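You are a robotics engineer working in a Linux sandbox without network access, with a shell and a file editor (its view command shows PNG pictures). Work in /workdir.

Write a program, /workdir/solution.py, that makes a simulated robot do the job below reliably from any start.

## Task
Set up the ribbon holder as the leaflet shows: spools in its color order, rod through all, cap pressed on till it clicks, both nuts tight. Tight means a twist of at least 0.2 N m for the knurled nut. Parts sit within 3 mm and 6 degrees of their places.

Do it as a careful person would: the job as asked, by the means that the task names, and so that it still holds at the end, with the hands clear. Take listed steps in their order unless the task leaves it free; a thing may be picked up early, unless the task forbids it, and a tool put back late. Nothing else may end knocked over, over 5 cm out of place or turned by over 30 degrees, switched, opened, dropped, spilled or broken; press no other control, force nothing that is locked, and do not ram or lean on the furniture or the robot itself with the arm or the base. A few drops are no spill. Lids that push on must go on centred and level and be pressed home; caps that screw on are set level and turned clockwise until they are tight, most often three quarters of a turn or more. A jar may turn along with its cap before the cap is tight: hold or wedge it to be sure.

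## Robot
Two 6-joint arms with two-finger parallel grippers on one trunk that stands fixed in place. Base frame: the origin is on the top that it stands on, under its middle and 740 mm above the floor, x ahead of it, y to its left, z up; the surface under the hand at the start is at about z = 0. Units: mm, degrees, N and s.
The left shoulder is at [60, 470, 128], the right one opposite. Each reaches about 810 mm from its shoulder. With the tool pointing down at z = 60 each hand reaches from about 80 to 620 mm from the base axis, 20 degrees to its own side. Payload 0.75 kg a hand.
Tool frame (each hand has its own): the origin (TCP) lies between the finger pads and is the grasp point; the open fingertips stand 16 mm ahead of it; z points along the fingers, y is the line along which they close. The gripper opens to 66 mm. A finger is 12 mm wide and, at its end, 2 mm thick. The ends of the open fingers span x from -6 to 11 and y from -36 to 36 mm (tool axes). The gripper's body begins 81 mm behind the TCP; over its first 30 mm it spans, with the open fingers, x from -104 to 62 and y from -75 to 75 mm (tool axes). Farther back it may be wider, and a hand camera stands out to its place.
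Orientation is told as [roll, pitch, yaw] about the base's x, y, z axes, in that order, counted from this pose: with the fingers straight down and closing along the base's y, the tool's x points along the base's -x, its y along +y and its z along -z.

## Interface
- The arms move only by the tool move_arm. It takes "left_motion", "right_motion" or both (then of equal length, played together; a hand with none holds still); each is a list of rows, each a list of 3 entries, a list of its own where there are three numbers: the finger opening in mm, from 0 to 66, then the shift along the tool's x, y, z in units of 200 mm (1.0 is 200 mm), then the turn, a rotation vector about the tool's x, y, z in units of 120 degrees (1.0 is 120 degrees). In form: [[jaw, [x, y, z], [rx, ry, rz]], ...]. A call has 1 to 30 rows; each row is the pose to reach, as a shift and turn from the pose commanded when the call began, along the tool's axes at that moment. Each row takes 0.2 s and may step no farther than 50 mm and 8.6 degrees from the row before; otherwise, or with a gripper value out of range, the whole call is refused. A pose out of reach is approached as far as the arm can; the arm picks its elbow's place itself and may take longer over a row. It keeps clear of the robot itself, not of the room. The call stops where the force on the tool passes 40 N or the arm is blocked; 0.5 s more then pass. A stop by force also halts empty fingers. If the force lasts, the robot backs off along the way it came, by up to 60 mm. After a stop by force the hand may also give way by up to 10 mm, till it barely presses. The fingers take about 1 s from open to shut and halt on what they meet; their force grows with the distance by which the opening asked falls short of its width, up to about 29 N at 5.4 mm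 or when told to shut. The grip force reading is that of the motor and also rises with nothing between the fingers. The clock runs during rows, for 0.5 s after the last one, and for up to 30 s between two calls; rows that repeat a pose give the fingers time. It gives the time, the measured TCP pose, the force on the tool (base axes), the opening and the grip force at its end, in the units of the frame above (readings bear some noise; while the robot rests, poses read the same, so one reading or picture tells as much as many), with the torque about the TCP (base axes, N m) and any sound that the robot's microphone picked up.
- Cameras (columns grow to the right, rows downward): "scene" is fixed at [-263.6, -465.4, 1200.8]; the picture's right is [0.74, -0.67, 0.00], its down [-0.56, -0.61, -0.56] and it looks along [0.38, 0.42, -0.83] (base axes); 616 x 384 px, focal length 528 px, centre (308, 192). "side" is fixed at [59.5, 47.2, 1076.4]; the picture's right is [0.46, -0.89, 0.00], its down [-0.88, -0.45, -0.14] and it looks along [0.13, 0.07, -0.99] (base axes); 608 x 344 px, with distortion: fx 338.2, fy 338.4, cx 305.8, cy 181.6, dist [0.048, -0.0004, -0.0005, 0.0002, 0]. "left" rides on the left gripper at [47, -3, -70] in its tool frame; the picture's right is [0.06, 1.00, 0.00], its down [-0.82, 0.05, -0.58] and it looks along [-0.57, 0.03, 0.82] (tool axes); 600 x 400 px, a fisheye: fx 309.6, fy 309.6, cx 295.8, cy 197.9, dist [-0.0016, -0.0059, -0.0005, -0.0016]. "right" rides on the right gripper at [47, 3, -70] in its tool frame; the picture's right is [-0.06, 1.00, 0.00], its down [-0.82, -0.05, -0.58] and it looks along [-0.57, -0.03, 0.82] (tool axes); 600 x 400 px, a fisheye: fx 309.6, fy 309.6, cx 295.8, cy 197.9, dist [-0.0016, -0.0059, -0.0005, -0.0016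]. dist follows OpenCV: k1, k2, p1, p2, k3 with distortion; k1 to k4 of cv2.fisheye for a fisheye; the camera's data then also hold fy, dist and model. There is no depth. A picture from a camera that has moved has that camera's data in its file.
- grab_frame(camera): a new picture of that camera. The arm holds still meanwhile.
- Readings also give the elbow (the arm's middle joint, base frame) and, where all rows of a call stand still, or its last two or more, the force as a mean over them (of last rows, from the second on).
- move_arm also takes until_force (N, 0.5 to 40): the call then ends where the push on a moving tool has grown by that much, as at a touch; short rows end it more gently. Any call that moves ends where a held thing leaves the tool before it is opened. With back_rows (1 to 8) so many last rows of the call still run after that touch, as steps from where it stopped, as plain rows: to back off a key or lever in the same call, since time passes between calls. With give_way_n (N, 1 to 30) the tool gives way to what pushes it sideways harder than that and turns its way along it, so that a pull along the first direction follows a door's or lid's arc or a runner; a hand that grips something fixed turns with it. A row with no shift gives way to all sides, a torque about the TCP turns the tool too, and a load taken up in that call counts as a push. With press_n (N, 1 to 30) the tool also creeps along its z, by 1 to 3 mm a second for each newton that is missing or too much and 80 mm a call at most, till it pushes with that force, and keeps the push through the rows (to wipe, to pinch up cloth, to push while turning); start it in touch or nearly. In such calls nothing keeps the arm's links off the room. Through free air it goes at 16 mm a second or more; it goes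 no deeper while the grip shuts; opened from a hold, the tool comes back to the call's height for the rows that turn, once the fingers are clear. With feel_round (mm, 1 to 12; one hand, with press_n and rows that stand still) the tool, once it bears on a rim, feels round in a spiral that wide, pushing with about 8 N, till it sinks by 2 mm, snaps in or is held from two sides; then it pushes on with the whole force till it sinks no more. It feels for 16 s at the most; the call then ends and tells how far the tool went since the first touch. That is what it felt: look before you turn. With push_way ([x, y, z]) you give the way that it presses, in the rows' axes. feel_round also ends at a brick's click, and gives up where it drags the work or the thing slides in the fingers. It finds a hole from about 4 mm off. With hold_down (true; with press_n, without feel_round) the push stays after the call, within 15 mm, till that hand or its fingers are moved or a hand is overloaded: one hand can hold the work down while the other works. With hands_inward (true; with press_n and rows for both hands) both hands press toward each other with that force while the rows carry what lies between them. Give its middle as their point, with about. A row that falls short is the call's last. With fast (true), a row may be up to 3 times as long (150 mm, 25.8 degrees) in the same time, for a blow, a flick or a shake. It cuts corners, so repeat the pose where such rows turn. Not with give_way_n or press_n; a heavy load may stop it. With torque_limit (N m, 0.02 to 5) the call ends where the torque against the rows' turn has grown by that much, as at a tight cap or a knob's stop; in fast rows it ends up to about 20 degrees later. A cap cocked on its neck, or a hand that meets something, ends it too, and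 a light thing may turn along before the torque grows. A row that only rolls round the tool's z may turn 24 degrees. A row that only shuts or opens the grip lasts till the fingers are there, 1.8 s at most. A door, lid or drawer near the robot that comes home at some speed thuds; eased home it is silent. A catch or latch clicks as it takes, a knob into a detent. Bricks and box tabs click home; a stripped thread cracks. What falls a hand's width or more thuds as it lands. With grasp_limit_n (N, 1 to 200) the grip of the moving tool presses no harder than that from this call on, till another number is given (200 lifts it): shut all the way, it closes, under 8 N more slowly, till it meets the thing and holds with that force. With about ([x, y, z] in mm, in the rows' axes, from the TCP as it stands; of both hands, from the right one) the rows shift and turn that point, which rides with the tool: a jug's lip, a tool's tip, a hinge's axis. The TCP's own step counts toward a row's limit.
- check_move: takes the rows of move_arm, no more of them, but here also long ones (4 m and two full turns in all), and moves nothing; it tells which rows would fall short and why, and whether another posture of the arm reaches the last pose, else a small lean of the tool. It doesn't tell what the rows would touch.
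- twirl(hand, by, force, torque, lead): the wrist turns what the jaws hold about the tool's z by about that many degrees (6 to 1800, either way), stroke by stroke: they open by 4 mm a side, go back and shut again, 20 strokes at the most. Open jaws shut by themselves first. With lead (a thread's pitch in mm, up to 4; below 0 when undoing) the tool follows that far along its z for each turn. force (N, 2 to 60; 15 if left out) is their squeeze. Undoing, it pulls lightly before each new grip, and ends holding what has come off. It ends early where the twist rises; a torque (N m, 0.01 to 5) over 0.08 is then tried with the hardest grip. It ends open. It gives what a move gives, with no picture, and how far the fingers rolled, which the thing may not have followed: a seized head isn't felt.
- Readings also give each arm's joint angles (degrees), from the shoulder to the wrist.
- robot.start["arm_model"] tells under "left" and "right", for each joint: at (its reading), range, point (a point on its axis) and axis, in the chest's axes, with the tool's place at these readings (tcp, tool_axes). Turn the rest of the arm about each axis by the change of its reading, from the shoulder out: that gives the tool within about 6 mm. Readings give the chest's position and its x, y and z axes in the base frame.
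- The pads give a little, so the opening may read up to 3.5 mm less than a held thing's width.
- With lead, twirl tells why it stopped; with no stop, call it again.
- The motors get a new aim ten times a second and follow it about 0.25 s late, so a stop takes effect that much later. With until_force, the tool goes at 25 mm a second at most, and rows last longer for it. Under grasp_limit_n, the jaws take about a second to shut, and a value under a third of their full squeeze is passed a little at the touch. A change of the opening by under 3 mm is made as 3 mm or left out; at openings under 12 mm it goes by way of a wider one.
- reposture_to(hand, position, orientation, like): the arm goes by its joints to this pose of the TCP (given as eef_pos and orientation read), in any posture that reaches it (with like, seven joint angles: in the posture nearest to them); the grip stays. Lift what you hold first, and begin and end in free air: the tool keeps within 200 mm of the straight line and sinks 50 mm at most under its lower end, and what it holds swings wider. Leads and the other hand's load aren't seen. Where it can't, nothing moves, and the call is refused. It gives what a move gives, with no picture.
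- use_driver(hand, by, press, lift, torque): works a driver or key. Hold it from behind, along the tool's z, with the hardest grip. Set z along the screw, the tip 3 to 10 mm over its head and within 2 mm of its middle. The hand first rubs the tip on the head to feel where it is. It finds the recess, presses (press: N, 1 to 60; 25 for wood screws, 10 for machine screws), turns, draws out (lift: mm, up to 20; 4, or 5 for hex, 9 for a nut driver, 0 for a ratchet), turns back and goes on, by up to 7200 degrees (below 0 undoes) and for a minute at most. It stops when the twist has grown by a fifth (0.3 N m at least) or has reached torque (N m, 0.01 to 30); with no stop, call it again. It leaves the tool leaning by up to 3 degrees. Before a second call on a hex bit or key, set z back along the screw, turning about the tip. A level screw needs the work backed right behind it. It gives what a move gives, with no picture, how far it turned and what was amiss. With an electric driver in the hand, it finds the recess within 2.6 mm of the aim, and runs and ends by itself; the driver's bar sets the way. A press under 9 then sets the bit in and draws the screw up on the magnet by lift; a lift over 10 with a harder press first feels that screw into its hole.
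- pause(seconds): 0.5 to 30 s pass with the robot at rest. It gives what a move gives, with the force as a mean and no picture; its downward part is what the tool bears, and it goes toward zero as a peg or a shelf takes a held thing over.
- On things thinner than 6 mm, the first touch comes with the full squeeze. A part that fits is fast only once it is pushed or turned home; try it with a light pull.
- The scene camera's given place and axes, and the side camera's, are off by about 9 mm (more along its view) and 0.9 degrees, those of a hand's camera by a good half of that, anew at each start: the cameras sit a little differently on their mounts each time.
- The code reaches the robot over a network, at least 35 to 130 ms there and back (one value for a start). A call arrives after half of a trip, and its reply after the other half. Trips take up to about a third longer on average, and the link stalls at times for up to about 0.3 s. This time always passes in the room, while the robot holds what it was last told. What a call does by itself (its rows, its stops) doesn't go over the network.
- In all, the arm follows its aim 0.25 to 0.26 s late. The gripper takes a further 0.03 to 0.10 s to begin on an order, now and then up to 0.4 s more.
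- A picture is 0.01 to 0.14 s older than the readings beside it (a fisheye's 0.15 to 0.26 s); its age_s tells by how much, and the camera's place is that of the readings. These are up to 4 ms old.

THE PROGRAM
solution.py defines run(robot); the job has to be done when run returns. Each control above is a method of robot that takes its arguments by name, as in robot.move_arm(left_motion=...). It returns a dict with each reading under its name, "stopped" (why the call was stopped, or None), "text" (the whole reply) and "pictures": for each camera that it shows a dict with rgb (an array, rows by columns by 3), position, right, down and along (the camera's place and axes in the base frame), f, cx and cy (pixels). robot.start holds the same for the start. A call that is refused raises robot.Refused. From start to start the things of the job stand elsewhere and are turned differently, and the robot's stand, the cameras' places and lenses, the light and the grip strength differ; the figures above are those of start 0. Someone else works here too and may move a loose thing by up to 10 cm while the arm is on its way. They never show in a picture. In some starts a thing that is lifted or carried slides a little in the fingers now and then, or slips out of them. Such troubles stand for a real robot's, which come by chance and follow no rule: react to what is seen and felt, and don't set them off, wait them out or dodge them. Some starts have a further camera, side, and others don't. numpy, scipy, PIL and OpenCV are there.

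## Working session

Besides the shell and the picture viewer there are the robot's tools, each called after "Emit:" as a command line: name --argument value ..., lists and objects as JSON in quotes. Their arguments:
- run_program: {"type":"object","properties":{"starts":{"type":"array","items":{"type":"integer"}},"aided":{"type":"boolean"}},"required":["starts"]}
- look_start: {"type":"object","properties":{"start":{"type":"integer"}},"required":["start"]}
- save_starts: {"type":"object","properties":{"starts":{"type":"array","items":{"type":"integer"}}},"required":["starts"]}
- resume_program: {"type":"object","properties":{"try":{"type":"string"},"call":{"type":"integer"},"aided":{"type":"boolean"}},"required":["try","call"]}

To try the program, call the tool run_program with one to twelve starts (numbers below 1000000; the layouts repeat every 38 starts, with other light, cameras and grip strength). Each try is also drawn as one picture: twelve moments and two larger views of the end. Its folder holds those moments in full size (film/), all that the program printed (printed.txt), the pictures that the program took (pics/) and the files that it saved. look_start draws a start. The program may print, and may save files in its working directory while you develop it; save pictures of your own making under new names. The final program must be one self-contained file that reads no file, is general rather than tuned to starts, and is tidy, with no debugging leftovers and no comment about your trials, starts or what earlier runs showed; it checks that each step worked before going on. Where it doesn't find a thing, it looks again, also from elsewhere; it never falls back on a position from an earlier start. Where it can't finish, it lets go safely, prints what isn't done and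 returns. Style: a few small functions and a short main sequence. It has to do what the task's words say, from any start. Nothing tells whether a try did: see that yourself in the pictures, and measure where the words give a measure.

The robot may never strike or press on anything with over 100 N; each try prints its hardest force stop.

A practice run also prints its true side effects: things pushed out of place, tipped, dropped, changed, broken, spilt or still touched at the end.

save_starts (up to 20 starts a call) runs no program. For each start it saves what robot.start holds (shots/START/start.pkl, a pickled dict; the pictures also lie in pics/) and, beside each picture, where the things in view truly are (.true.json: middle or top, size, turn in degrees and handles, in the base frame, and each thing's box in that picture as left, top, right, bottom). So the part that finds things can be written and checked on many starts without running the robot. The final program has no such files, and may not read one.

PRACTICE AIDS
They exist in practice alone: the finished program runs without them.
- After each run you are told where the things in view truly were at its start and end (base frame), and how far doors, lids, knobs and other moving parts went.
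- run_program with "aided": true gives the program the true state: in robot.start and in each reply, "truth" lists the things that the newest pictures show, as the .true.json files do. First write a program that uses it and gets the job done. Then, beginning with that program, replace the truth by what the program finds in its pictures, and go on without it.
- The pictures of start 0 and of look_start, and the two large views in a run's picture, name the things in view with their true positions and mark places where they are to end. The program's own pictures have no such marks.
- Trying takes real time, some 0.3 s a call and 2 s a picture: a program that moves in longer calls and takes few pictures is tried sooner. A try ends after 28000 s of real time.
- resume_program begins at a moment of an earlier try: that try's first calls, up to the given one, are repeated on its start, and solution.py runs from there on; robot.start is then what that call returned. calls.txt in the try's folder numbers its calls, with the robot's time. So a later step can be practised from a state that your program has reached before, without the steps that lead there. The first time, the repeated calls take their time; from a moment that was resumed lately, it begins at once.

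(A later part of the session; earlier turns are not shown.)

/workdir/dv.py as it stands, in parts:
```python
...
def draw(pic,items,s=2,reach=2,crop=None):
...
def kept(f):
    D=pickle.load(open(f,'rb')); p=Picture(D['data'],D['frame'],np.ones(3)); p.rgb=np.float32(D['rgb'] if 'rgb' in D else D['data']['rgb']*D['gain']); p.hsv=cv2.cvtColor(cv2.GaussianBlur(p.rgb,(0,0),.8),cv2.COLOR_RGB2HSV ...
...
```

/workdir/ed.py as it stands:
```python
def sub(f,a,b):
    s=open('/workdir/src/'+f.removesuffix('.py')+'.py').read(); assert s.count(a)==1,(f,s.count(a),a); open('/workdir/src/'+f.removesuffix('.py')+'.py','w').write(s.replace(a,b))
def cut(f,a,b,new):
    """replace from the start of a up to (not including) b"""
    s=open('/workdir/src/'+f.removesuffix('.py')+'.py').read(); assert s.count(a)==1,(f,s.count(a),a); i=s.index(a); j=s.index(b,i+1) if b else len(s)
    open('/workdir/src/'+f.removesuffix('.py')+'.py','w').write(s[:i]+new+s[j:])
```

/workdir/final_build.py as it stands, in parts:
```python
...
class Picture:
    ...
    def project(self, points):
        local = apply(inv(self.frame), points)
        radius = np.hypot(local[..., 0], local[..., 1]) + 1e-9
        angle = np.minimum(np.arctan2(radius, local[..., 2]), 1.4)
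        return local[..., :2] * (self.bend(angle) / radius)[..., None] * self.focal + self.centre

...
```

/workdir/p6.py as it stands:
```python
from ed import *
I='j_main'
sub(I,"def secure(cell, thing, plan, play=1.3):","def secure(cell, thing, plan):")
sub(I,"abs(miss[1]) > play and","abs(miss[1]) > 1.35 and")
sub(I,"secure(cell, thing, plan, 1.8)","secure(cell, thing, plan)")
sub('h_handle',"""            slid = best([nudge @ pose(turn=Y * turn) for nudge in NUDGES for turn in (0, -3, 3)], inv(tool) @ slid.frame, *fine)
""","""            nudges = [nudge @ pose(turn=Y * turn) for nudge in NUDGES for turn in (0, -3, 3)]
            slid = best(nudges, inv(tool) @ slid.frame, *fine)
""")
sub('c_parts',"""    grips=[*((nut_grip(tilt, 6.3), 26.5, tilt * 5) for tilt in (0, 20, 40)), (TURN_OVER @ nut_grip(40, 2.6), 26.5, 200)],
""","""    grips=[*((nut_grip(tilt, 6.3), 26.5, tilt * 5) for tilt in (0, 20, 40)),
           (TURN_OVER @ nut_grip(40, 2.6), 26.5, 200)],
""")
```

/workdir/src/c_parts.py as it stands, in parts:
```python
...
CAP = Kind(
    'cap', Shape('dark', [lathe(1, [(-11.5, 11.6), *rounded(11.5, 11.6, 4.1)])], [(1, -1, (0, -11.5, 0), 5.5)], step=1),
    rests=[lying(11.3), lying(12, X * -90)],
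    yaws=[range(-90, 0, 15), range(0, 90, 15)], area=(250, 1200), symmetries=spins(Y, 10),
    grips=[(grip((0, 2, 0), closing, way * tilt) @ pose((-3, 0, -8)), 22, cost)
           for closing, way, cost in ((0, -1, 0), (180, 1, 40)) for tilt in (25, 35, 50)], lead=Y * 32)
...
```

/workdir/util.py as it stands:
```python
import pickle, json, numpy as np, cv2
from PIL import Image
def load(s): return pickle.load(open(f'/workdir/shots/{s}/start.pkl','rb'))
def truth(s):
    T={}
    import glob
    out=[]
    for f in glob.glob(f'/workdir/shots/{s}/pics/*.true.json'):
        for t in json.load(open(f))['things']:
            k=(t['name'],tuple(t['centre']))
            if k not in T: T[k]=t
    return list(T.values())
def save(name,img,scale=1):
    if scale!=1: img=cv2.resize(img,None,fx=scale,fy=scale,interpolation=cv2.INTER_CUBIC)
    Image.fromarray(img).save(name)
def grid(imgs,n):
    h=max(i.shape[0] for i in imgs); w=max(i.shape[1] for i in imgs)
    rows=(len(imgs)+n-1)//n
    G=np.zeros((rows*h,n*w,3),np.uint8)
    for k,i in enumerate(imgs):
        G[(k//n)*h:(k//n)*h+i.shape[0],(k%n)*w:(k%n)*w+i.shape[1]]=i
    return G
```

Emit:
run_program --starts '[1,4,8,12,17,22,27,33]'

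```text
start 1: the program ran to its end; ended at 3822 s after 2532 calls; force stops 0; side effects: none; picture: runs/052_start1/film.png
truly, at the start (base frame, mm): spool divider middle [246.0, 406.0, 27.0], turned -68.0 degrees; spool divider middle [259.0, 375.0, 27.0], turned -68.0 degrees; spool divider middle [272.0, 343.0, 27.0], turned -68.0 degrees; spool divider middle [285.0, 312.0, 27.0], turned -68.0 degrees; small ribbon spool middle [170.0, -148.0, 33.0], turned 169.0 degrees; small ribbon spool middle [201.0, 14.0, 33.0], turned 169.0 degrees; small ribbon spool middle [160.0, -202.0, 33.0], turned 169.0 degrees; small ribbon spool middle [191.0, -40.0, 33.0], turned 169.0 degrees; small ribbon spool middle [180.0, -94.0, 33.0], turned 169.0 degrees; spool rod middle [352.0, -133.0, 22.0], turned -171.0 degrees; guide bar middle [434.0, 89.0, 6.0], turned 85.0 degrees; rod cap middle [364.0, 335.0, 11.0], turned -137.0 degrees; knurled nut middle [126.0, 225.0, 7.0], turned -128.0 degrees; knurled nut middle [211.0, 119.0, 7.0], turned -97.0 degrees; globe collar middle [418.0, -495.0, 8.0], turned -90.0 degrees; globe middle [268.0, -490.0, 45.0], turned -90.0 degrees
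truly, at the end (base frame, mm): spool divider middle [348.0, 167.0, 34.0], turned -90.0 degrees; spool divider middle [348.0, 129.0, 34.0], turned -90.0 degrees; spool divider middle [348.0, 91.0, 34.0], turned -90.0 degrees; spool divider middle [348.0, 53.0, 34.0], turned -90.0 degrees; small ribbon spool middle [348.0, 186.0, 40.0], turned -180.0 degrees; small ribbon spool middle [348.0, 148.0, 40.0], turned 180.0 degrees; small ribbon spool middle [349.0, 110.0, 40.0], turned -180.0 degrees; small ribbon spool middle [350.0, 72.0, 40.0], turned 180.0 degrees; small ribbon spool middle [350.0, 34.0, 40.0], turned -180.0 degrees; spool rod middle [347.0, 106.0, 39.0], turned -180.0 degrees; guide bar middle [299.0, 91.0, 21.0], turned 91.0 degrees; rod cap middle [405.0, -56.0, 12.0], turned -106.0 degrees; knurled nut middle [270.0, 192.0, 37.0], turned -137.0 degrees; knurled nut middle [270.0, 28.0, 37.0], turned -171.0 degrees; divider block middle [265.0, 360.0, 8.0], turned -68.0 degrees; globe middle [268.0, -490.0, 45.0], turned -90.0 degrees
FAILED cap no hand can get at the cap
FAILED guide bar no hand can get at the guide bar
The ribbon holder is set up.

start 4: the program ran to its end; ended at 3202 s after 1880 calls; force stops 0; side effects: none; picture: runs/052_start4/film.png
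truly, at the start (base frame, mm): spool divider middle [145.0, 272.0, 27.0], turned -111.0 degrees; spool divider middle [133.0, 240.0, 27.0], turned -111.0 degrees; spool divider middle [121.0, 208.0, 27.0], turned -111.0 degrees; spool divider middle [109.0, 177.0, 27.0], turned -111.0 degrees; small ribbon spool middle [120.0, -137.0, 33.0], turned -174.0 degrees; small ribbon spool middle [101.0, 27.0, 33.0], turned -174.0 degrees; small ribbon spool middle [126.0, -192.0, 33.0], turned -174.0 degrees; small ribbon spool middle [107.0, -28.0, 33.0], turned -174.0 degrees; small ribbon spool middle [113.0, -82.0, 33.0], turned -174.0 degrees; spool rod middle [449.0, -187.0, 22.0], turned 177.0 degrees; guide bar middle [450.0, 72.0, 6.0], turned 97.0 degrees; rod cap middle [254.0, 276.0, 11.0], turned 149.0 degrees; knurled nut middle [436.0, 256.0, 7.0], turned -138.0 degrees; knurled nut middle [579.0, 384.0, 7.0], turned -172.0 degrees; rod rest middle [450.0, -189.0, 12.0], turned -93.0 degrees; leaflet middle [598.0, -25.0, 133.0], turned -89.0 degrees
truly, at the end (base frame, mm): 
FAILED nut no hand can get at the nut
FAILED nut no hand can get at the nut
The ribbon holder is set up.

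start 8: the program ran to its end; ended at 4136 s after 2746 calls; force stops 1, the hardest at 43 N; side effects: none; picture: runs/052_start8/film.png
truly, at the start (base frame, mm): spool divider middle [85.0, 280.0, 27.0], turned -64.0 degrees; spool divider middle [100.0, 250.0, 27.0], turned -64.0 degrees; spool divider middle [115.0, 219.0, 27.0], turned -64.0 degrees; spool divider middle [130.0, 188.0, 27.0], turned -64.0 degrees; small ribbon spool middle [165.0, -172.0, 33.0], turned 172.0 degrees; small ribbon spool middle [187.0, -9.0, 33.0], turned 172.0 degrees; small ribbon spool middle [158.0, -227.0, 33.0], turned 172.0 degrees; small ribbon spool middle [179.0, -63.0, 33.0], turned 172.0 degrees; small ribbon spool middle [172.0, -118.0, 33.0], turned 172.0 degrees; spool rod middle [408.0, -235.0, 22.0], turned -166.0 degrees; guide bar middle [429.0, 186.0, 6.0], turned 86.0 degrees; rod cap middle [357.0, 310.0, 11.0], turned 176.0 degrees; knurled nut middle [241.0, 383.0, 7.0], turned -50.0 degrees; knurled nut middle [512.0, 314.0, 7.0], turned -44.0 degrees; globe collar middle [418.0, -495.0, 8.0], turned -90.0 degrees; globe middle [268.0, -490.0, 45.0], turned -90.0 degrees
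truly, at the end (base frame, mm): spool divider middle [349.0, 166.0, 34.0], turned 90.0 degrees; spool divider middle [348.0, 129.0, 34.0], turned 90.0 degrees; spool divider middle [348.0, 91.0, 34.0], turned 90.0 degrees; spool divider middle [348.0, 53.0, 34.0], turned 90.0 degrees; small ribbon spool middle [350.0, 183.0, 40.0], turned 180.0 degrees; small ribbon spool middle [348.0, 148.0, 40.0], turned -180.0 degrees; small ribbon spool middle [349.0, 109.0, 40.0], turned 180.0 degrees; small ribbon spool middle [350.0, 73.0, 40.0], turned 180.0 degrees; small ribbon spool middle [182.0, -23.0, 35.0], turned -143.0 degrees; spool rod middle [348.0, 105.0, 39.0], turned 0.0 degrees; guide bar middle [294.0, 163.0, 46.0], turned 41.0 degrees; rod cap middle [348.0, 223.0, 39.0], turned 2.0 degrees; knurled nut middle [270.0, 192.0, 37.0], turned -104.0 degrees; knurled nut middle [270.0, 28.0, 37.0], turned 108.0 degrees; rod rest middle [411.0, -236.0, 12.0], turned -77.0 degrees; globe middle [268.0, -490.0, 45.0], turned -90.0 degrees
FAILED blue spool the blue spool is not where it was
FAILED guide bar the guide bar is not where it was
The red spool may be off centre: the fingers do not get round the red spool
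The blue spool may be off centre: the blue spool is not in its seat
The ribbon holder is set up.

start 12: the program ran to its end; ended at 5257 s after 3304 calls; force stops 0; side effects: none; picture: runs/052_start12/film.png
truly, at the start (base frame, mm): spool divider middle [202.0, 261.0, 27.0], turned -112.0 degrees; spool divider middle [190.0, 229.0, 27.0], turned -112.0 degrees; spool divider middle [177.0, 198.0, 27.0], turned -112.0 degrees; spool divider middle [164.0, 166.0, 27.0], turned -112.0 degrees; small ribbon spool middle [184.0, -238.0, 33.0], turned 174.0 degrees; small ribbon spool middle [201.0, -73.0, 33.0], turned 174.0 degrees; small ribbon spool middle [179.0, -292.0, 33.0], turned 174.0 degrees; small ribbon spool middle [196.0, -128.0, 33.0], turned 174.0 degrees; small ribbon spool middle [190.0, -183.0, 33.0], turned 174.0 degrees; spool rod middle [405.0, -165.0, 22.0], turned 151.0 degrees; guide bar middle [471.0, 146.0, 6.0], turned -88.0 degrees; rod cap middle [374.0, 245.0, 11.0], turned -171.0 degrees; knurled nut middle [420.0, 143.0, 7.0], turned -66.0 degrees; knurled nut middle [307.0, 420.0, 7.0], turned 52.0 degrees; divider block middle [183.0, 214.0, 8.0], turned -112.0 degrees; spool cradle middle [189.0, -183.0, 7.0], turned -96.0 degrees
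truly, at the end (base frame, mm): spool divider middle [347.0, 167.0, 34.0], turned -90.0 degrees; spool divider middle [348.0, 129.0, 34.0], turned -90.0 degrees; spool divider middle [348.0, 91.0, 34.0], turned -90.0 degrees; spool divider middle [348.0, 53.0, 34.0], turned -90.0 degrees; small ribbon spool middle [349.0, 185.0, 40.0], turned 180.0 degrees; small ribbon spool middle [350.0, 148.0, 40.0], turned -180.0 degrees; small ribbon spool middle [349.0, 109.0, 40.0], turned 180.0 degrees; small ribbon spool middle [350.0, 71.0, 40.0], turned -180.0 degrees; small ribbon spool middle [347.0, 35.0, 40.0], turned -180.0 degrees; spool rod middle [347.0, 106.0, 39.0], turned 0.0 degrees; guide bar middle [269.0, 109.0, 26.0], turned -90.0 degrees; rod cap middle [282.0, -65.0, 11.0], turned 180.0 degrees; knurled nut middle [288.0, 70.0, 26.0], turned -88.0 degrees; knurled nut middle [307.0, 420.0, 7.0], turned 52.0 degrees; globe middle [268.0, -490.0, 45.0], turned -90.0 degrees; spool cradle middle [189.0, -183.0, 7.0], turned -96.0 degrees
FAILED cap the cap does not click on
FAILED nut no hand can get at the nut
FAILED nut no hand can get at the nut
The ribbon holder is set up.

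start 17: the program ran to its end; ended at 4085 s after 2904 calls; force stops 0; side effects: rd nut0 on the floor; picture: runs/052_start17/film.png
truly, at the start (base frame, mm): spool divider middle [274.0, 386.0, 27.0], turned -80.0 degrees; spool divider middle [280.0, 353.0, 27.0], turned -80.0 degrees; spool divider middle [286.0, 319.0, 27.0], turned -80.0 degrees; spool divider middle [292.0, 286.0, 27.0], turned -80.0 degrees; small ribbon spool middle [289.0, -225.0, 33.0], turned 160.0 degrees; small ribbon spool middle [346.0, -70.0, 33.0], turned 160.0 degrees; small ribbon spool middle [270.0, -276.0, 33.0], turned 160.0 degrees; small ribbon spool middle [327.0, -122.0, 33.0], turned 160.0 degrees; small ribbon spool middle [308.0, -173.0, 33.0], turned 160.0 degrees; spool rod middle [430.0, -159.0, 22.0], turned 171.0 degrees; guide bar middle [447.0, 171.0, 6.0], turned -94.0 degrees; rod cap middle [374.0, 266.0, 11.0], turned -179.0 degrees; knurled nut middle [456.0, 371.0, 7.0], turned -24.0 degrees; knurled nut middle [169.0, 237.0, 7.0], turned -160.0 degrees; divider block middle [283.0, 336.0, 8.0], turned -80.0 degrees; spool cradle middle [307.0, -173.0, 7.0], turned -110.0 degrees
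truly, at the end (base frame, mm): spool divider middle [348.0, 167.0, 34.0], turned -90.0 degrees; spool divider middle [348.0, 129.0, 34.0], turned -90.0 degrees; spool divider middle [348.0, 91.0, 34.0], turned -90.0 degrees; spool divider middle [348.0, 53.0, 34.0], turned -90.0 degrees; small ribbon spool middle [347.0, 185.0, 40.0], turned 180.0 degrees; small ribbon spool middle [350.0, 148.0, 40.0], turned -180.0 degrees; small ribbon spool middle [349.0, 110.0, 40.0], turned 180.0 degrees; small ribbon spool middle [348.0, 72.0, 40.0], turned -180.0 degrees; small ribbon spool middle [346.0, 33.0, 40.0], turned 0.0 degrees; spool rod middle [347.0, 106.0, 39.0], turned 180.0 degrees; guide bar middle [271.0, 110.0, 26.0], turned 90.0 degrees; rod cap middle [198.0, -3.0, 11.0], turned -180.0 degrees; knurled nut middle [687.0, 293.0, -726.0], turned -127.0 degrees; knurled nut middle [270.0, 28.0, 38.0], turned -172.0 degrees; divider block middle [283.0, 337.0, 8.0], turned -80.0 degrees; globe middle [268.0, -490.0, 45.0], turned -90.0 degrees
FAILED cap the cap does not click on
FAILED nut no nut is to be seen
The ribbon holder is set up.

start 22: the program ran to its end; ended at 4170 s after 2629 calls; force stops 0; side effects: none; picture: runs/052_start22/film.png
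truly, at the start (base frame, mm): spool divider middle [298.0, 406.0, 27.0], turned -86.0 degrees; spool divider middle [300.0, 372.0, 27.0], turned -86.0 degrees; spool divider middle [302.0, 338.0, 27.0], turned -86.0 degrees; spool divider middle [305.0, 305.0, 27.0], turned -86.0 degrees; small ribbon spool middle [286.0, -193.0, 33.0], turned -151.0 degrees; small ribbon spool middle [206.0, -49.0, 33.0], turned -151.0 degrees; small ribbon spool middle [313.0, -241.0, 33.0], turned -151.0 degrees; small ribbon spool middle [233.0, -97.0, 33.0], turned -151.0 degrees; small ribbon spool middle [259.0, -145.0, 33.0], turned -151.0 degrees; spool rod middle [406.0, -226.0, 22.0], turned 171.0 degrees; guide bar middle [452.0, 204.0, 6.0], turned -89.0 degrees; rod cap middle [395.0, 285.0, 11.0], turned -167.0 degrees; knurled nut middle [206.0, 47.0, 7.0], turned -120.0 degrees; knurled nut middle [584.0, 299.0, 7.0], turned -91.0 degrees; spool cradle middle [258.0, -146.0, 7.0], turned -61.0 degrees; rod rest middle [407.0, -228.0, 12.0], turned -99.0 degrees
truly, at the end (base frame, mm): spool divider middle [347.0, 167.0, 34.0], turned -90.0 degrees; spool divider middle [349.0, 129.0, 34.0], turned -90.0 degrees; spool divider middle [348.0, 91.0, 34.0], turned -90.0 degrees; spool divider middle [348.0, 53.0, 34.0], turned -90.0 degrees; small ribbon spool middle [349.0, 186.0, 40.0], turned -180.0 degrees; small ribbon spool middle [350.0, 147.0, 40.0], turned 180.0 degrees; small ribbon spool middle [350.0, 110.0, 40.0], turned -180.0 degrees; small ribbon spool middle [347.0, 71.0, 40.0], turned 180.0 degrees; small ribbon spool middle [350.0, 34.0, 40.0], turned -180.0 degrees; spool rod middle [347.0, 106.0, 39.0], turned 0.0 degrees; guide bar middle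 [271.0, 110.0, 25.0], turned -90.0 degrees; rod cap middle [360.0, -54.0, 11.0], turned -129.0 degrees; knurled nut middle [270.0, 192.0, 37.0], turned -117.0 degrees; knurled nut middle [270.0, 28.0, 37.0], turned -9.0 degrees; divider block middle [301.0, 356.0, 8.0], turned -86.0 degrees; globe middle [268.0, -490.0, 45.0], turned -90.0 degrees
FAILED cap the cap does not click on
The ribbon holder is set up.

start 27: the program ran to its end; ended at 3409 s after 2340 calls; force stops 0; side effects: none; picture: runs/052_start27/film.png
truly, at the start (base frame, mm): spool divider middle [163.0, 378.0, 27.0], turned -54.0 degrees; spool divider middle [183.0, 350.0, 27.0], turned -54.0 degrees; spool divider middle [203.0, 323.0, 27.0], turned -54.0 degrees; spool divider middle [223.0, 295.0, 27.0], turned -54.0 degrees; small ribbon spool middle [176.0, -222.0, 33.0], turned 153.0 degrees; small ribbon spool middle [252.0, -76.0, 33.0], turned 153.0 degrees; small ribbon spool middle [150.0, -271.0, 33.0], turned 153.0 degrees; small ribbon spool middle [226.0, -125.0, 33.0], turned 153.0 degrees; small ribbon spool middle [201.0, -173.0, 33.0], turned 153.0 degrees; spool rod middle [368.0, -172.0, 22.0], turned 171.0 degrees; guide bar middle [436.0, 179.0, 6.0], turned -101.0 degrees; rod cap middle [294.0, 323.0, 11.0], turned -166.0 degrees; knurled nut middle [318.0, 271.0, 7.0], turned -144.0 degrees; knurled nut middle [339.0, 365.0, 7.0], turned 170.0 degrees; globe collar middle [418.0, -495.0, 8.0], turned -90.0 degrees; globe middle [268.0, -490.0, 45.0], turned -90.0 degrees
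truly, at the end (base frame, mm): spool divider middle [349.0, 167.0, 34.0], turned -90.0 degrees; spool divider middle [348.0, 129.0, 34.0], turned -90.0 degrees; spool divider middle [348.0, 91.0, 34.0], turned -90.0 degrees; spool divider middle [348.0, 53.0, 34.0], turned -90.0 degrees; small ribbon spool middle [350.0, 185.0, 40.0], turned 180.0 degrees; small ribbon spool middle [350.0, 148.0, 40.0], turned 180.0 degrees; small ribbon spool middle [350.0, 109.0, 40.0], turned 180.0 degrees; small ribbon spool middle [348.0, 72.0, 40.0], turned 180.0 degrees; small ribbon spool middle [347.0, 33.0, 40.0], turned 0.0 degrees; spool rod middle [349.0, -113.0, 22.0], turned -177.0 degrees; guide bar middle [270.0, 110.0, 25.0], turned 90.0 degrees; rod cap middle [189.0, 56.0, 11.0], turned -180.0 degrees; knurled nut middle [270.0, 28.0, 37.0], turned -177.0 degrees; knurled nut middle [270.0, 192.0, 37.0], turned 105.0 degrees; divider block middle [211.0, 311.0, 8.0], turned -54.0 degrees; globe middle [268.0, -490.0, 45.0], turned -90.0 degrees
FAILED rod no hand can get at the rod
FAILED cap the fingers missed the rod
The ribbon holder is set up.

start 33: the program ran to its end; ended at 2837 s after 1909 calls; force stops 0; side effects: rd nut0 on the floor; picture: runs/052_start33/film.png
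truly, at the start (base frame, mm): spool divider middle [132.0, 283.0, 27.0], turned -77.0 degrees; spool divider middle [139.0, 250.0, 27.0], turned -77.0 degrees; spool divider middle [147.0, 217.0, 27.0], turned -77.0 degrees; spool divider middle [154.0, 184.0, 27.0], turned -77.0 degrees; small ribbon spool middle [287.0, -252.0, 33.0], turned 167.0 degrees; small ribbon spool middle [323.0, -91.0, 33.0], turned 167.0 degrees; small ribbon spool middle [275.0, -305.0, 33.0], turned 167.0 degrees; small ribbon spool middle [311.0, -144.0, 33.0], turned 167.0 degrees; small ribbon spool middle [299.0, -198.0, 33.0], turned 167.0 degrees; spool rod middle [413.0, -135.0, 22.0], turned -179.0 degrees; guide bar middle [437.0, 156.0, 6.0], turned -88.0 degrees; rod cap middle [368.0, 249.0, 11.0], turned 163.0 degrees; knurled nut middle [496.0, 269.0, 7.0], turned -163.0 degrees; knurled nut middle [449.0, 342.0, 7.0], turned -43.0 degrees; spool cradle middle [298.0, -198.0, 7.0], turned -103.0 degrees; rod rest middle [413.0, -137.0, 12.0], turned -89.0 degrees
truly, at the end (base frame, mm): spool divider middle [348.0, 167.0, 34.0], turned -90.0 degrees; spool divider middle [348.0, 129.0, 34.0], turned -90.0 degrees; spool divider middle [348.0, 91.0, 34.0], turned -90.0 degrees; spool divider middle [348.0, 53.0, 34.0], turned -90.0 degrees; small ribbon spool middle [350.0, 187.0, 40.0], turned -180.0 degrees; small ribbon spool middle [346.0, 149.0, 40.0], turned 1.0 degrees; small ribbon spool middle [348.0, 109.0, 40.0], turned -180.0 degrees; small ribbon spool middle [348.0, 72.0, 40.0], turned 180.0 degrees; small ribbon spool middle [349.0, 34.0, 40.0], turned -180.0 degrees; spool rod middle [348.0, 106.0, 39.0], turned 180.0 degrees; guide bar middle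 [286.0, 121.0, 21.0], turned -88.0 degrees; knurled nut middle [270.0, 28.0, 37.0], turned -129.0 degrees; spool cradle middle [299.0, -198.0, 7.0], turned -103.0 degrees; globe middle [268.0, -490.0, 45.0], turned -90.0 degrees; rod rest middle [413.0, -137.0, 12.0], turned -89.0 degrees; divider block middle [143.0, 233.0, 8.0], turned -78.0 degrees
FAILED guide bar no hand can get at the guide bar
FAILED nut no nut is to be seen
The ribbon holder is set up.
```

```bash
cd /workdir; sed -i "s/I='i_steps'/I='j_main'/" p6.py; python p6.py; for s in 12 17 22 1; do echo "== $s"; awk '/FORCED DROP cap/{p=1} p&&/(CHECKPOINT|FAILED)/{print; exit} p' runs/052_start$s/notes.txt | grep -E "FORCED|TROUBLE|find cap|approach cap|seen|cap on|laid|DRAG|sight|FAILED|cap 36" | cut -c1-125 | head -16; done
```

```text
== 12
 920 FORCED DROP cap [ 22.8 137.9  48.5 112.1 115.  -25.8]
 922 TROUBLE forced drop
 990 find cap [(0.64, [-26, 163, 10, -34])]
 993 approach cap left cost 68 [-24.2 165.5  18.9 145.5  78.  -32.3]
 997   seen 0.27 [2.5 4.2 0.6] [ 0.   0.  -0.7]
1014   sight 0.67 35 [-3.5  0.2  2.  -0.1  0.3 -0. ] 
1016   cap on [ 1.9 16.4 -1.1  0.6  0.1  0.6] [-5.1 11.7  2.5]
1033   sight 0.67 35 [-0.   0.   0.3 -0.  -0.4  0. ] 
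1035   cap on [ 1.3 16.6 -1.4  0.6 -0.1  0.3] [-6.8 13.6  3.9]
1051   sight 0.65 34 [ 0.   0.   0.2 -0.  -0.4  0. ] 
1053   cap on [ 0.7 16.4 -1.6  0.5 -0.1  0.2] [-6.8 12.   3.3]
1069   sight 0.66 33 [ 0.   0.   0.   0.  -0.2  0. ] 
1071   cap on [ 2.  16.5 -0.6  0.5 -0.1  0.3] [-7.5 14.2  5.5]
1087   sight 0.62 32 [ 0.3  0.   1.5 -0.1  1.1 -0.1] 
1089   cap on [ 2.  18.5 -1.7  0.8 -0.1  0.2] [-8.1 15.8  5.6]
1105   sight 0.67 32 [-0.1 -0.   0.3 -0.  -0.1 -0. ] 
== 17
 770 FORCED DROP cap [ 98.3 185.8  48.7 130.9  96.3 -29. ]
 772 TROUBLE forced drop
 840 find cap [(0.61, [66, 145, 10, -59])]
 843 approach cap left cost 71 [ 67.8 146.5  19.  163.3  45.5 -36.1]
 847   seen 0.59 [2.3 1.2 0.5] [ 0.  -0.  -1.1]
 863   sight 0.77 37 [-0.3 -0.   1.  -0.   0.2 -0.1] 
 865   cap on [ 1.  17.  -2.5  0.6  0.3  0.1] [-5.9 13.6  2.8]
 881   sight 0.73 35 [ 0.   0.   0.1 -0.1 -0.3 -0.1] 
 883   cap on [ 1.3 16.8 -1.7  0.5  0.1  0.2] [-6.5 12.9  3.8]
 899   sight 0.77 37 [ 0.  -0.  -0.   0.  -0.2 -0. ] 
 901   cap on [ 0.7 15.7 -1.5  0.7  0.1  0. ] [-7.6 12.3  1.7]
 917   sight 0.77 37 [-0.  -0.   0.1 -0.  -0.1 -0. ] 
 919   cap on [ 1.7 16.9 -1.7  0.5  0.1  0.1] [-8.1 13.6  3.6]
 935   sight 0.69 33 [ 0.  -0.  -0.1 -0.   0.  -0. ] 
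 937   cap on [ 2.2 16.8 -0.8  0.4 -0.   0.3] [-6.5 12.7  4.1]
 953   sight 0.73 35 [-0.  -0.   0.1  0.  -0.1  0. ] 
== 22
 670 FORCED DROP cap [ 24.1 164.   49.6 109.6 116.5 -23.8]
 672 TROUBLE forced drop
 740 find cap [(0.91, [61, 139, 9, 13])]
 743 approach cap left cost 79 [ 60.9 141.8  17.8  98.6 124.7 -21.9]
 747   seen 0.4 [-0.5  0.9  0.4] [-0.   0.   1.1]
 764   sight 0.62 30 [ 0.6  0.  -0.5  0.  -0.4  0.1] 
 768   cap on [ 0.9 17.4 -2.   0.7  0.1  0.4] [-7.4 13.8  2.7]
 784   sight 0.65 31 [ 0.  -0.  -0.   0.  -0.2  0.1] 
 787   cap on [ 1.5 17.6 -1.9  0.6 -0.   0.3] [-7.1 15.2  4.3]
 804   sight 0.62 30 [ 0.1 -0.  -0.1  0.  -0.3  0. ] 
 806   cap on [ 0.5 17.1 -1.2  0.7  0.1  0.1] [-8.2 14.   3.8]
 822   sight 0.65 31 [-0.  -0.   0.1  0.  -0.1  0. ] 
 824   cap on [ 1.5 17.  -1.3  0.6 -0.2 -0.4] [-5.7 14.1  5.1]
 840   sight 0.65 31 [ 0.   0.  -0.1  0.  -0.2  0. ] 
 842   cap on [ 1.9 18.4 -1.6  0.6  0.2  0.1] [-7.9 16.1  4.7]
 858   sight 0.66 31 [ 0.   0.  -0.1  0.   0.   0. ] 
== 1
 635 FORCED DROP cap [ 15.3 228.4  49.1  71.  140.3 -14.9]
 637 TROUBLE forced drop
 705 find cap [(0.51, [50, 185, 10, 27])]
 708 approach cap left cost 71 [ 48.8 187.2  18.4  82.3 134.5 -18.2]
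 712   seen 0.43 [-0.7  0.8  0.6] [-0.  -0.  -5.6]
 728   sight 0.64 34 [ 0.6  0.1 -1.1 -0.  -0.3  0.1] 
 730   cap on [ 2.9 13.7 -0.7  0.3 -0.4 -0.1] [-3.2  9.7  1.3]
 746   sight 0.6 32 [ 2.1  0.  -0.9  0.   0.3  0.1] 
 748   cap on [ 2.2 15.1 -0.9  0.6 -0.2 -0.1] [-5.8 11.2  3.6]
 764   sight 0.58 31 [ 0.   0.  -0.2  0.   0.2  0.1] 
 766   cap on [ 1.7 16.  -1.3  0.4  0.   0.3] [-6.6 10.9  2.8]
 782   sight 0.62 33 [-0.  -0.  -0.1  0.1  0.4  0.1] 
 784   cap on [ 2.4 17.8 -1.5  0.6 -0.1 -0.1] [-5.4 15.4  3.2]
 800   sight 0.58 30 [ 0.   0.  -0.1  0.   0.3  0. ] 
 802   cap on [ 2.3 17.4 -1.   0.8 -0.1  0.4] [-7.1 14.4  3.8]
 818   sight 0.62 33 [-0.  -0.  -0.   0.   0.4  0. ] 
```

```bash
cd /workdir; cat > t91.py <<'E'
from dv import *
ims=[]
for s,ns in ((12,(997,1014)),(17,(847,863)),(22,(747,764)),(1,(712,728))):
    for n in ns:
        f=glob.glob(f'runs/052_start{s}/k{n:04d}_s*[nt].pkl')[0]; p,fr=kept(f)
        c=p.project(fr[0][:3,3]); im=draw(p,[(CAP.shape,fr[0])],2,crop=(c[0]-80,max(0,c[1]-70),c[0]+80,max(0,c[1]-70)+140)); ims.append(im)
for f in (sorted(glob.glob('runs/051_start70/k05[3-7]*_s*[nt].pkl'))[-3:])+sorted(glob.glob('runs/051_start69/k05[0-3]*_s*[nt].pkl'))[-2:]:
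    p,fr=kept(f); c=p.project(fr[0][:3,3]); ims.append(draw(p,[(CAP.shape,fr[0])],2,crop=(c[0]-80,max(0,c[1]-70),c[0]+80,max(0,c[1]-70)+140)))
save('v/a.png',grid([cv2.resize(np.clip(i*1.6,0,255).astype(np.uint8),(320,280)) for i in ims],4),1)
E
python t91.py
```

```text
(no output)
```

View /workdir/v/a.png

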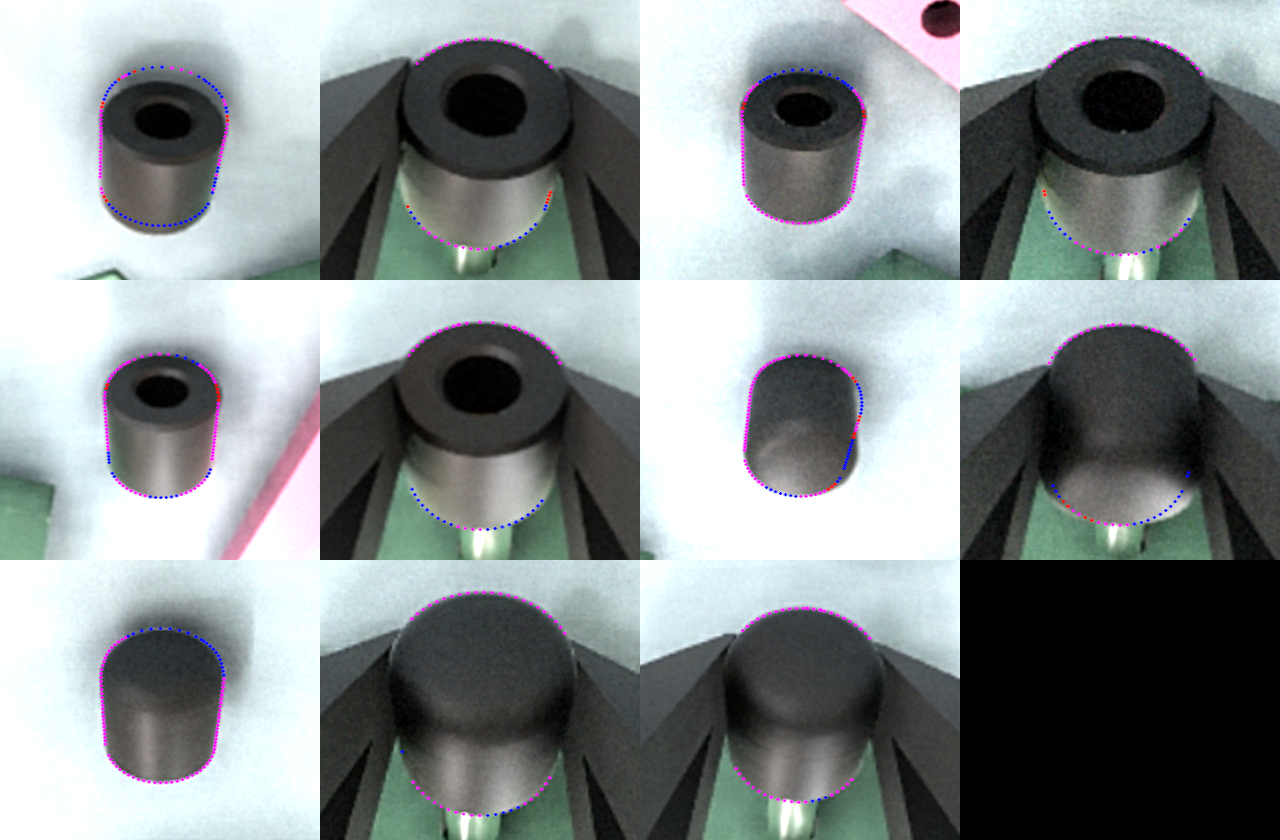

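```bash
cd /workdir; f(){ echo "== $1 $2"; awk -v k="FORCED DROP $2" '$0~k{p=1} p&&/(CHECKPOINT|FAILED)/{print; exit} p' runs/052_start$1/notes.txt | grep -E "FORCED|TROUBLE|find $2|approach|seen|laid|DRAG|FAILED|closed|STOPPED|short" | cut -c1-120 | head -${3:-8}; }; f 1 "guide bar" 6; f 33 "guide bar" 6; f 8 "guide bar" 6; f 4 nut 7; f 12 nut 5; f 8 "blue spool" 9; f 27 rod 5; grep -h STOPPED runs/052_start8/notes.txt | cut -c1-200; grep -h "FORCED" runs/052_start*/notes.txt | grep -E "nut|bar" | cut -c1-70
```

```text
== 1 guide bar
1732 FORCED DROP guide bar [ -23.6  -27.3  118.8 -129.3 -125.1    0.1]
1734 TROUBLE forced drop
1801 find guide bar [(0.77, [-49, -19, 20, 0])]
1801 TROUBLE no hand can get at the guide bar
1867 find guide bar [(0.31, [-45, -18, 16, 1])]
1867 TROUBLE no hand can get at the guide bar
== 33 guide bar
 872 FORCED DROP guide bar [ -21.6   -3.8  121.5 -126.2 -128.2   -0.2]
 874 TROUBLE forced drop
 941 find guide bar [(0.75, [-62, 10, 20, 2])]
 941 TROUBLE no hand can get at the guide bar
1001 find guide bar [(0.74, [-62, 10, 19, 2])]
1001 TROUBLE no hand can get at the guide bar
== 8 guide bar
1864 FORCED DROP guide bar [   1.5   18.8  121.4 -129.3 -124.8   -0.2]
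1866 TROUBLE forced drop
1933 find guide bar [(0.2, [-85, -31, 16, 148])]
1936 approach guide bar left cost 10 [ -95.7  -47.7   29.8 -157.1  -87.7    0. ]
1940   seen 0.08 [16.8 44.9  0.2] [-0.   0.   7.2]
1940 TROUBLE the guide bar is not where it was
== 4 nut
 947 FORCED DROP nut [ 114.2  138.9  118.7  -60.8 -169.2   -0.5]
 949 TROUBLE forced drop
1019 find nut [(0.61, [75, 149, 7, 3]), (0.48, [136, 172, 6, 102])]
1022 approach nut left cost 20 [138.1 171.6  15.8  28.5 177.7   0. ]
1026   seen 0.56 [ 0.6  0.9 -5.3] [ 56.2 171.    0. ]
1026 TROUBLE no hand can get at the nut
1094 find nut [(0.71, [75, 148, 7, 1]), (0.68, [136, 173, 5, 105])]
== 12 nut
2479 FORCED DROP nut [ -24.5  -42.3  120.5  -90.5 -155.5   -0.1]
2481 TROUBLE forced drop
2551 find nut [(0.75, [-41, 309, 7, 103]), (0.52, [-57, -40, 25, 73])]
2551 TROUBLE no hand can get at the nut
2616 find nut [(0.58, [-41, 309, 7, 82]), (0.42, [-57, -40, 23, 72])]
== 8 blue spool
 396 FORCED DROP blue spool [-179.  -147.4   66.5  121.6 -132.1    0.6]
 398 TROUBLE forced drop
 467 find blue spool [(0.21, [-164, -136, 32, 28])]
 470 approach blue spool left cost 10 [-163.3 -137.3   40.    93.   154.1   -0. ]
 474   seen 0.05 [-0.4 -0.   2.1] [-0.  -0.   0.8]
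 474 TROUBLE the blue spool is not where it was
 539 find blue spool [(0.24, [-164, -135, 32, 23])]
 542 approach blue spool left cost 10 [-163.6 -136.7   39.7   98.7  150.4   -0.1]
 546   seen 0.05 [ 0.  -0.9  2.8] [ 0.  -0.   7.1]
== 27 rod
 561 FORCED DROP rod [   3.1 -388.3   59.9 -103.7  121.2   23.2]
 563 TROUBLE forced drop
 632 find rod [(0.48, [9, -387, 20, -10])]
 633 approach rod right cost 64 [   8.5 -387.6   27.3 -102.8  122.1   22.4]
 637   seen 0.28 [ 1.9  8.4 -0.2] [-0.4  0.1  0.1]
2717 STOPPED left stopped in row 7 (left hand): the force on the tool passed its limit at 43 N (the readings are from after the stop); the commanded pose is now the measured one
1732 FORCED DROP guide bar [ -23.6  -27.3  118.8 -129.3 -125.1    0.1]
2156 FORCED DROP nut [-137.8    8.1   67.6  -94.2 -152.9    0.2]
2371 FORCED DROP guide bar [123.1  15.3 119.  125.  128.8   0.4]
2479 FORCED DROP nut [ -24.5  -42.3  120.5  -90.5 -155.5   -0.1]
1968 FORCED DROP guide bar [  96.5   40.8   95.5 -131.8 -122.    -0.6]
2240 FORCED DROP nut [  17.1   89.1  121.   -75.1 -163.4   -0.1]
1605 FORCED DROP guide bar [104.7  72.5 119.2 126.  128.4  -0.1]
1865 FORCED DROP nut [  92.1   83.9  209.5  -38.7 -170.6    4.2]
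1676 FORCED DROP guide bar [ 83.2  48.5 120.8 138.2 114.6   0.1]
1864 FORCED DROP nut [-26.3 157.3  89.   92.7 154.2  -0. ]
 872 FORCED DROP guide bar [ -21.6   -3.8  121.5 -126.2 -128.2   -0.2]
1260 FORCED DROP nut [ 27.5  28.5 119.7  -7.2 179.7  -0.3]
 830 FORCED DROP guide bar [  80.9  -48.7  119.1 -117.9 -135.2   -0.7]
 947 FORCED DROP nut [ 114.2  138.9  118.7  -60.8 -169.2   -0.5]
1864 FORCED DROP guide bar [   1.5   18.8  121.4 -129.3 -124.8   -0.2]
2310 FORCED DROP nut [ 66.2  87.1 118.9  -8.5 179.8   0.1]
```

```bash
cd /workdir; for f in $(grep -l " DROP " runs/0[2-5]*_start*/notes.txt | grep -v -E "052_|049_|050_"); do d=$(dirname $f); grep -B7 " DROP " $f | grep -E "DROP|stopped in|closed" | cut -c1-110 | sed "s|^|${d#runs/}|" | head -4; done
```

```text
035_start19 607   closed 17.0 [-0.9 -0.1 -1.3  0.  -0.2 -0.1] [-3.3  2.1  0.7] 21.1
035_start19 610   TEXT move_arm stopped in row 6 (left hand): the held thing left the tool; the commanded pose is now the
035_start19 610 STOPPED left stopped in row 6 (left hand): the held thing left the tool; the commanded pose is now the me
035_start19 610 DROP guide bar 0.0 17.0 [  59.2  103.2   89.9  -10.7 -179.6   -0.1]
036_start22 891   closed 25.2 [ 0.3  0.2 -0.5 -0.   0.   0.3] [-2.1  4.1 -0.9] 32.9
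036_start22 894   TEXT move_arm stopped in row 5 (left hand): the held thing left the tool; the commanded pose is now the
036_start22 894 STOPPED left stopped in row 5 (left hand): the held thing left the tool; the commanded pose is now the me
036_start22 894 DROP nut 0.0 25.2 [-57.  -94.8  89.6  19.7 178.7  -0.1]
041_start33 702   closed 16.9 [-1.1  0.7 -2.5 -0.2 -0.  -0.2] [-0.3 -0.4 -0.3] 30.3
041_start33 705   TEXT move_arm stopped in row 7 (left hand): the held thing left the tool; the commanded pose is now the
041_start33 705 STOPPED left stopped in row 7 (left hand): the held thing left the tool; the commanded pose is now the me
041_start33 705 DROP guide bar 0.0 16.9 [  37.5   11.6  119.9 -125.6 -128.6   -0.1]
047_start64 640   closed 16.6 [ 0.1  0.6 -0.6 -0.3  0.1 -0.3] [-3.5  0.  -0.4] 33.4
047_start64 643   TEXT move_arm stopped in row 6 (left hand): the held thing left the tool; the commanded pose is now the
047_start64 643 STOPPED left stopped in row 6 (left hand): the held thing left the tool; the commanded pose is now the me
047_start64 643 DROP guide bar 0.0 16.6 [149.3 237.  123.1  76.9 162.3   0.2]
048_start56 609   closed 25.5 [-0.3  0.5  2.  -0.  -0.1 -0. ] [-5.4  1.9 -0.1] 33.6
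048_start56 612   TEXT move_arm stopped in row 9 (left hand): the held thing left the tool; the commanded pose is now the
048_start56 612 STOPPED left stopped in row 9 (left hand): the held thing left the tool; the commanded pose is now the me
048_start56 612 DROP nut 0.0 25.5 [ 131.8  143.6  120.3  -55.  -171.2   -0. ]
048_start59 548   closed 25.4 [ 0.   0.9  0.4 -0.3  0.1 -0.2] [-1.6 -2.1  0.7] 22.7
048_start59 549   TEXT move_arm stopped in row 6 (right hand): the held thing left the tool; the commanded pose is now th
048_start59 549 STOPPED right stopped in row 6 (right hand): the held thing left the tool; the commanded pose is now the 
048_start59 549 DROP nut 0.0 25.4 [ -53.4 -135.9   47.8  -82.9 -139.2  -14.2]
```

```bash
cd /workdir; f(){ echo "== $1 $2"; awk -v k="FORCED DROP $2" '$0~k{p=1} p&&/(CHECKPOINT|FAILED)/{print; exit} p' runs/052_start$1/notes.txt | grep -E "TROUBLE|find $2|approach|seen|laid|DRAG|FAILED|closed|STOPPED|short|sight" | cut -c1-110 | head -${3:-8}; }; f 27 rod 16 | tail -12; for s in 1 4 8 12 17 22 33; do awk -v k="FORCED DROP rod" '$0~k{p=1} p&&/(CHECKPOINT|FAILED)/{exit} p' runs/052_start$s/notes.txt | grep -E "TROUBLE" | cut -c14-70 | sort | uniq -c | tr '\n' ';'; echo; done
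```

```text
 640   closed 17.1 [-1.   0.8  0.7  0.1 -0.1  0.1] [-2.3  0.   0.1] 22.3
 640 TROUBLE the fingers missed the rod
 709 find rod [(0.5, [11, -387, 20, -9])]
 710 approach rod right cost 64 [  11.  -387.3   27.2 -103.8  121.4   22.7]
 714   seen 0.23 [ 2.1  7.1 -0.4] [-0.3  0.1  0.3]
 717   closed 17.1 [-0.  -0.1 -1.   0.1 -0.2 -0.1] [-1.9 -0.2 -0.3] 22.3
 717 TROUBLE the fingers missed the rod
 786 find rod [(0.48, [14, -393, 22, -7])]
 787 approach rod right cost 63 [  13.9 -393.6   29.2 -105.5  119.7   23.4]
 791   seen 0.3 [-1. 10.  2.] [ 0.2 -0.  -1.1]
 794   closed 18.9 [-1.   0.1  0.3 -0.  -0.1 -0. ] [-1.7 -0.7  0.6] 21.9
 804   sight 0.42 178 [-0.8  0.1 -1.   0.9 10.6  1.7] watched
      1 forced drop;
      1 forced drop;
      1 forced drop;      1 no hand can get at the rod;
      1 forced drop;
      1 forced drop;
      1 forced drop;
      1 forced drop;
```

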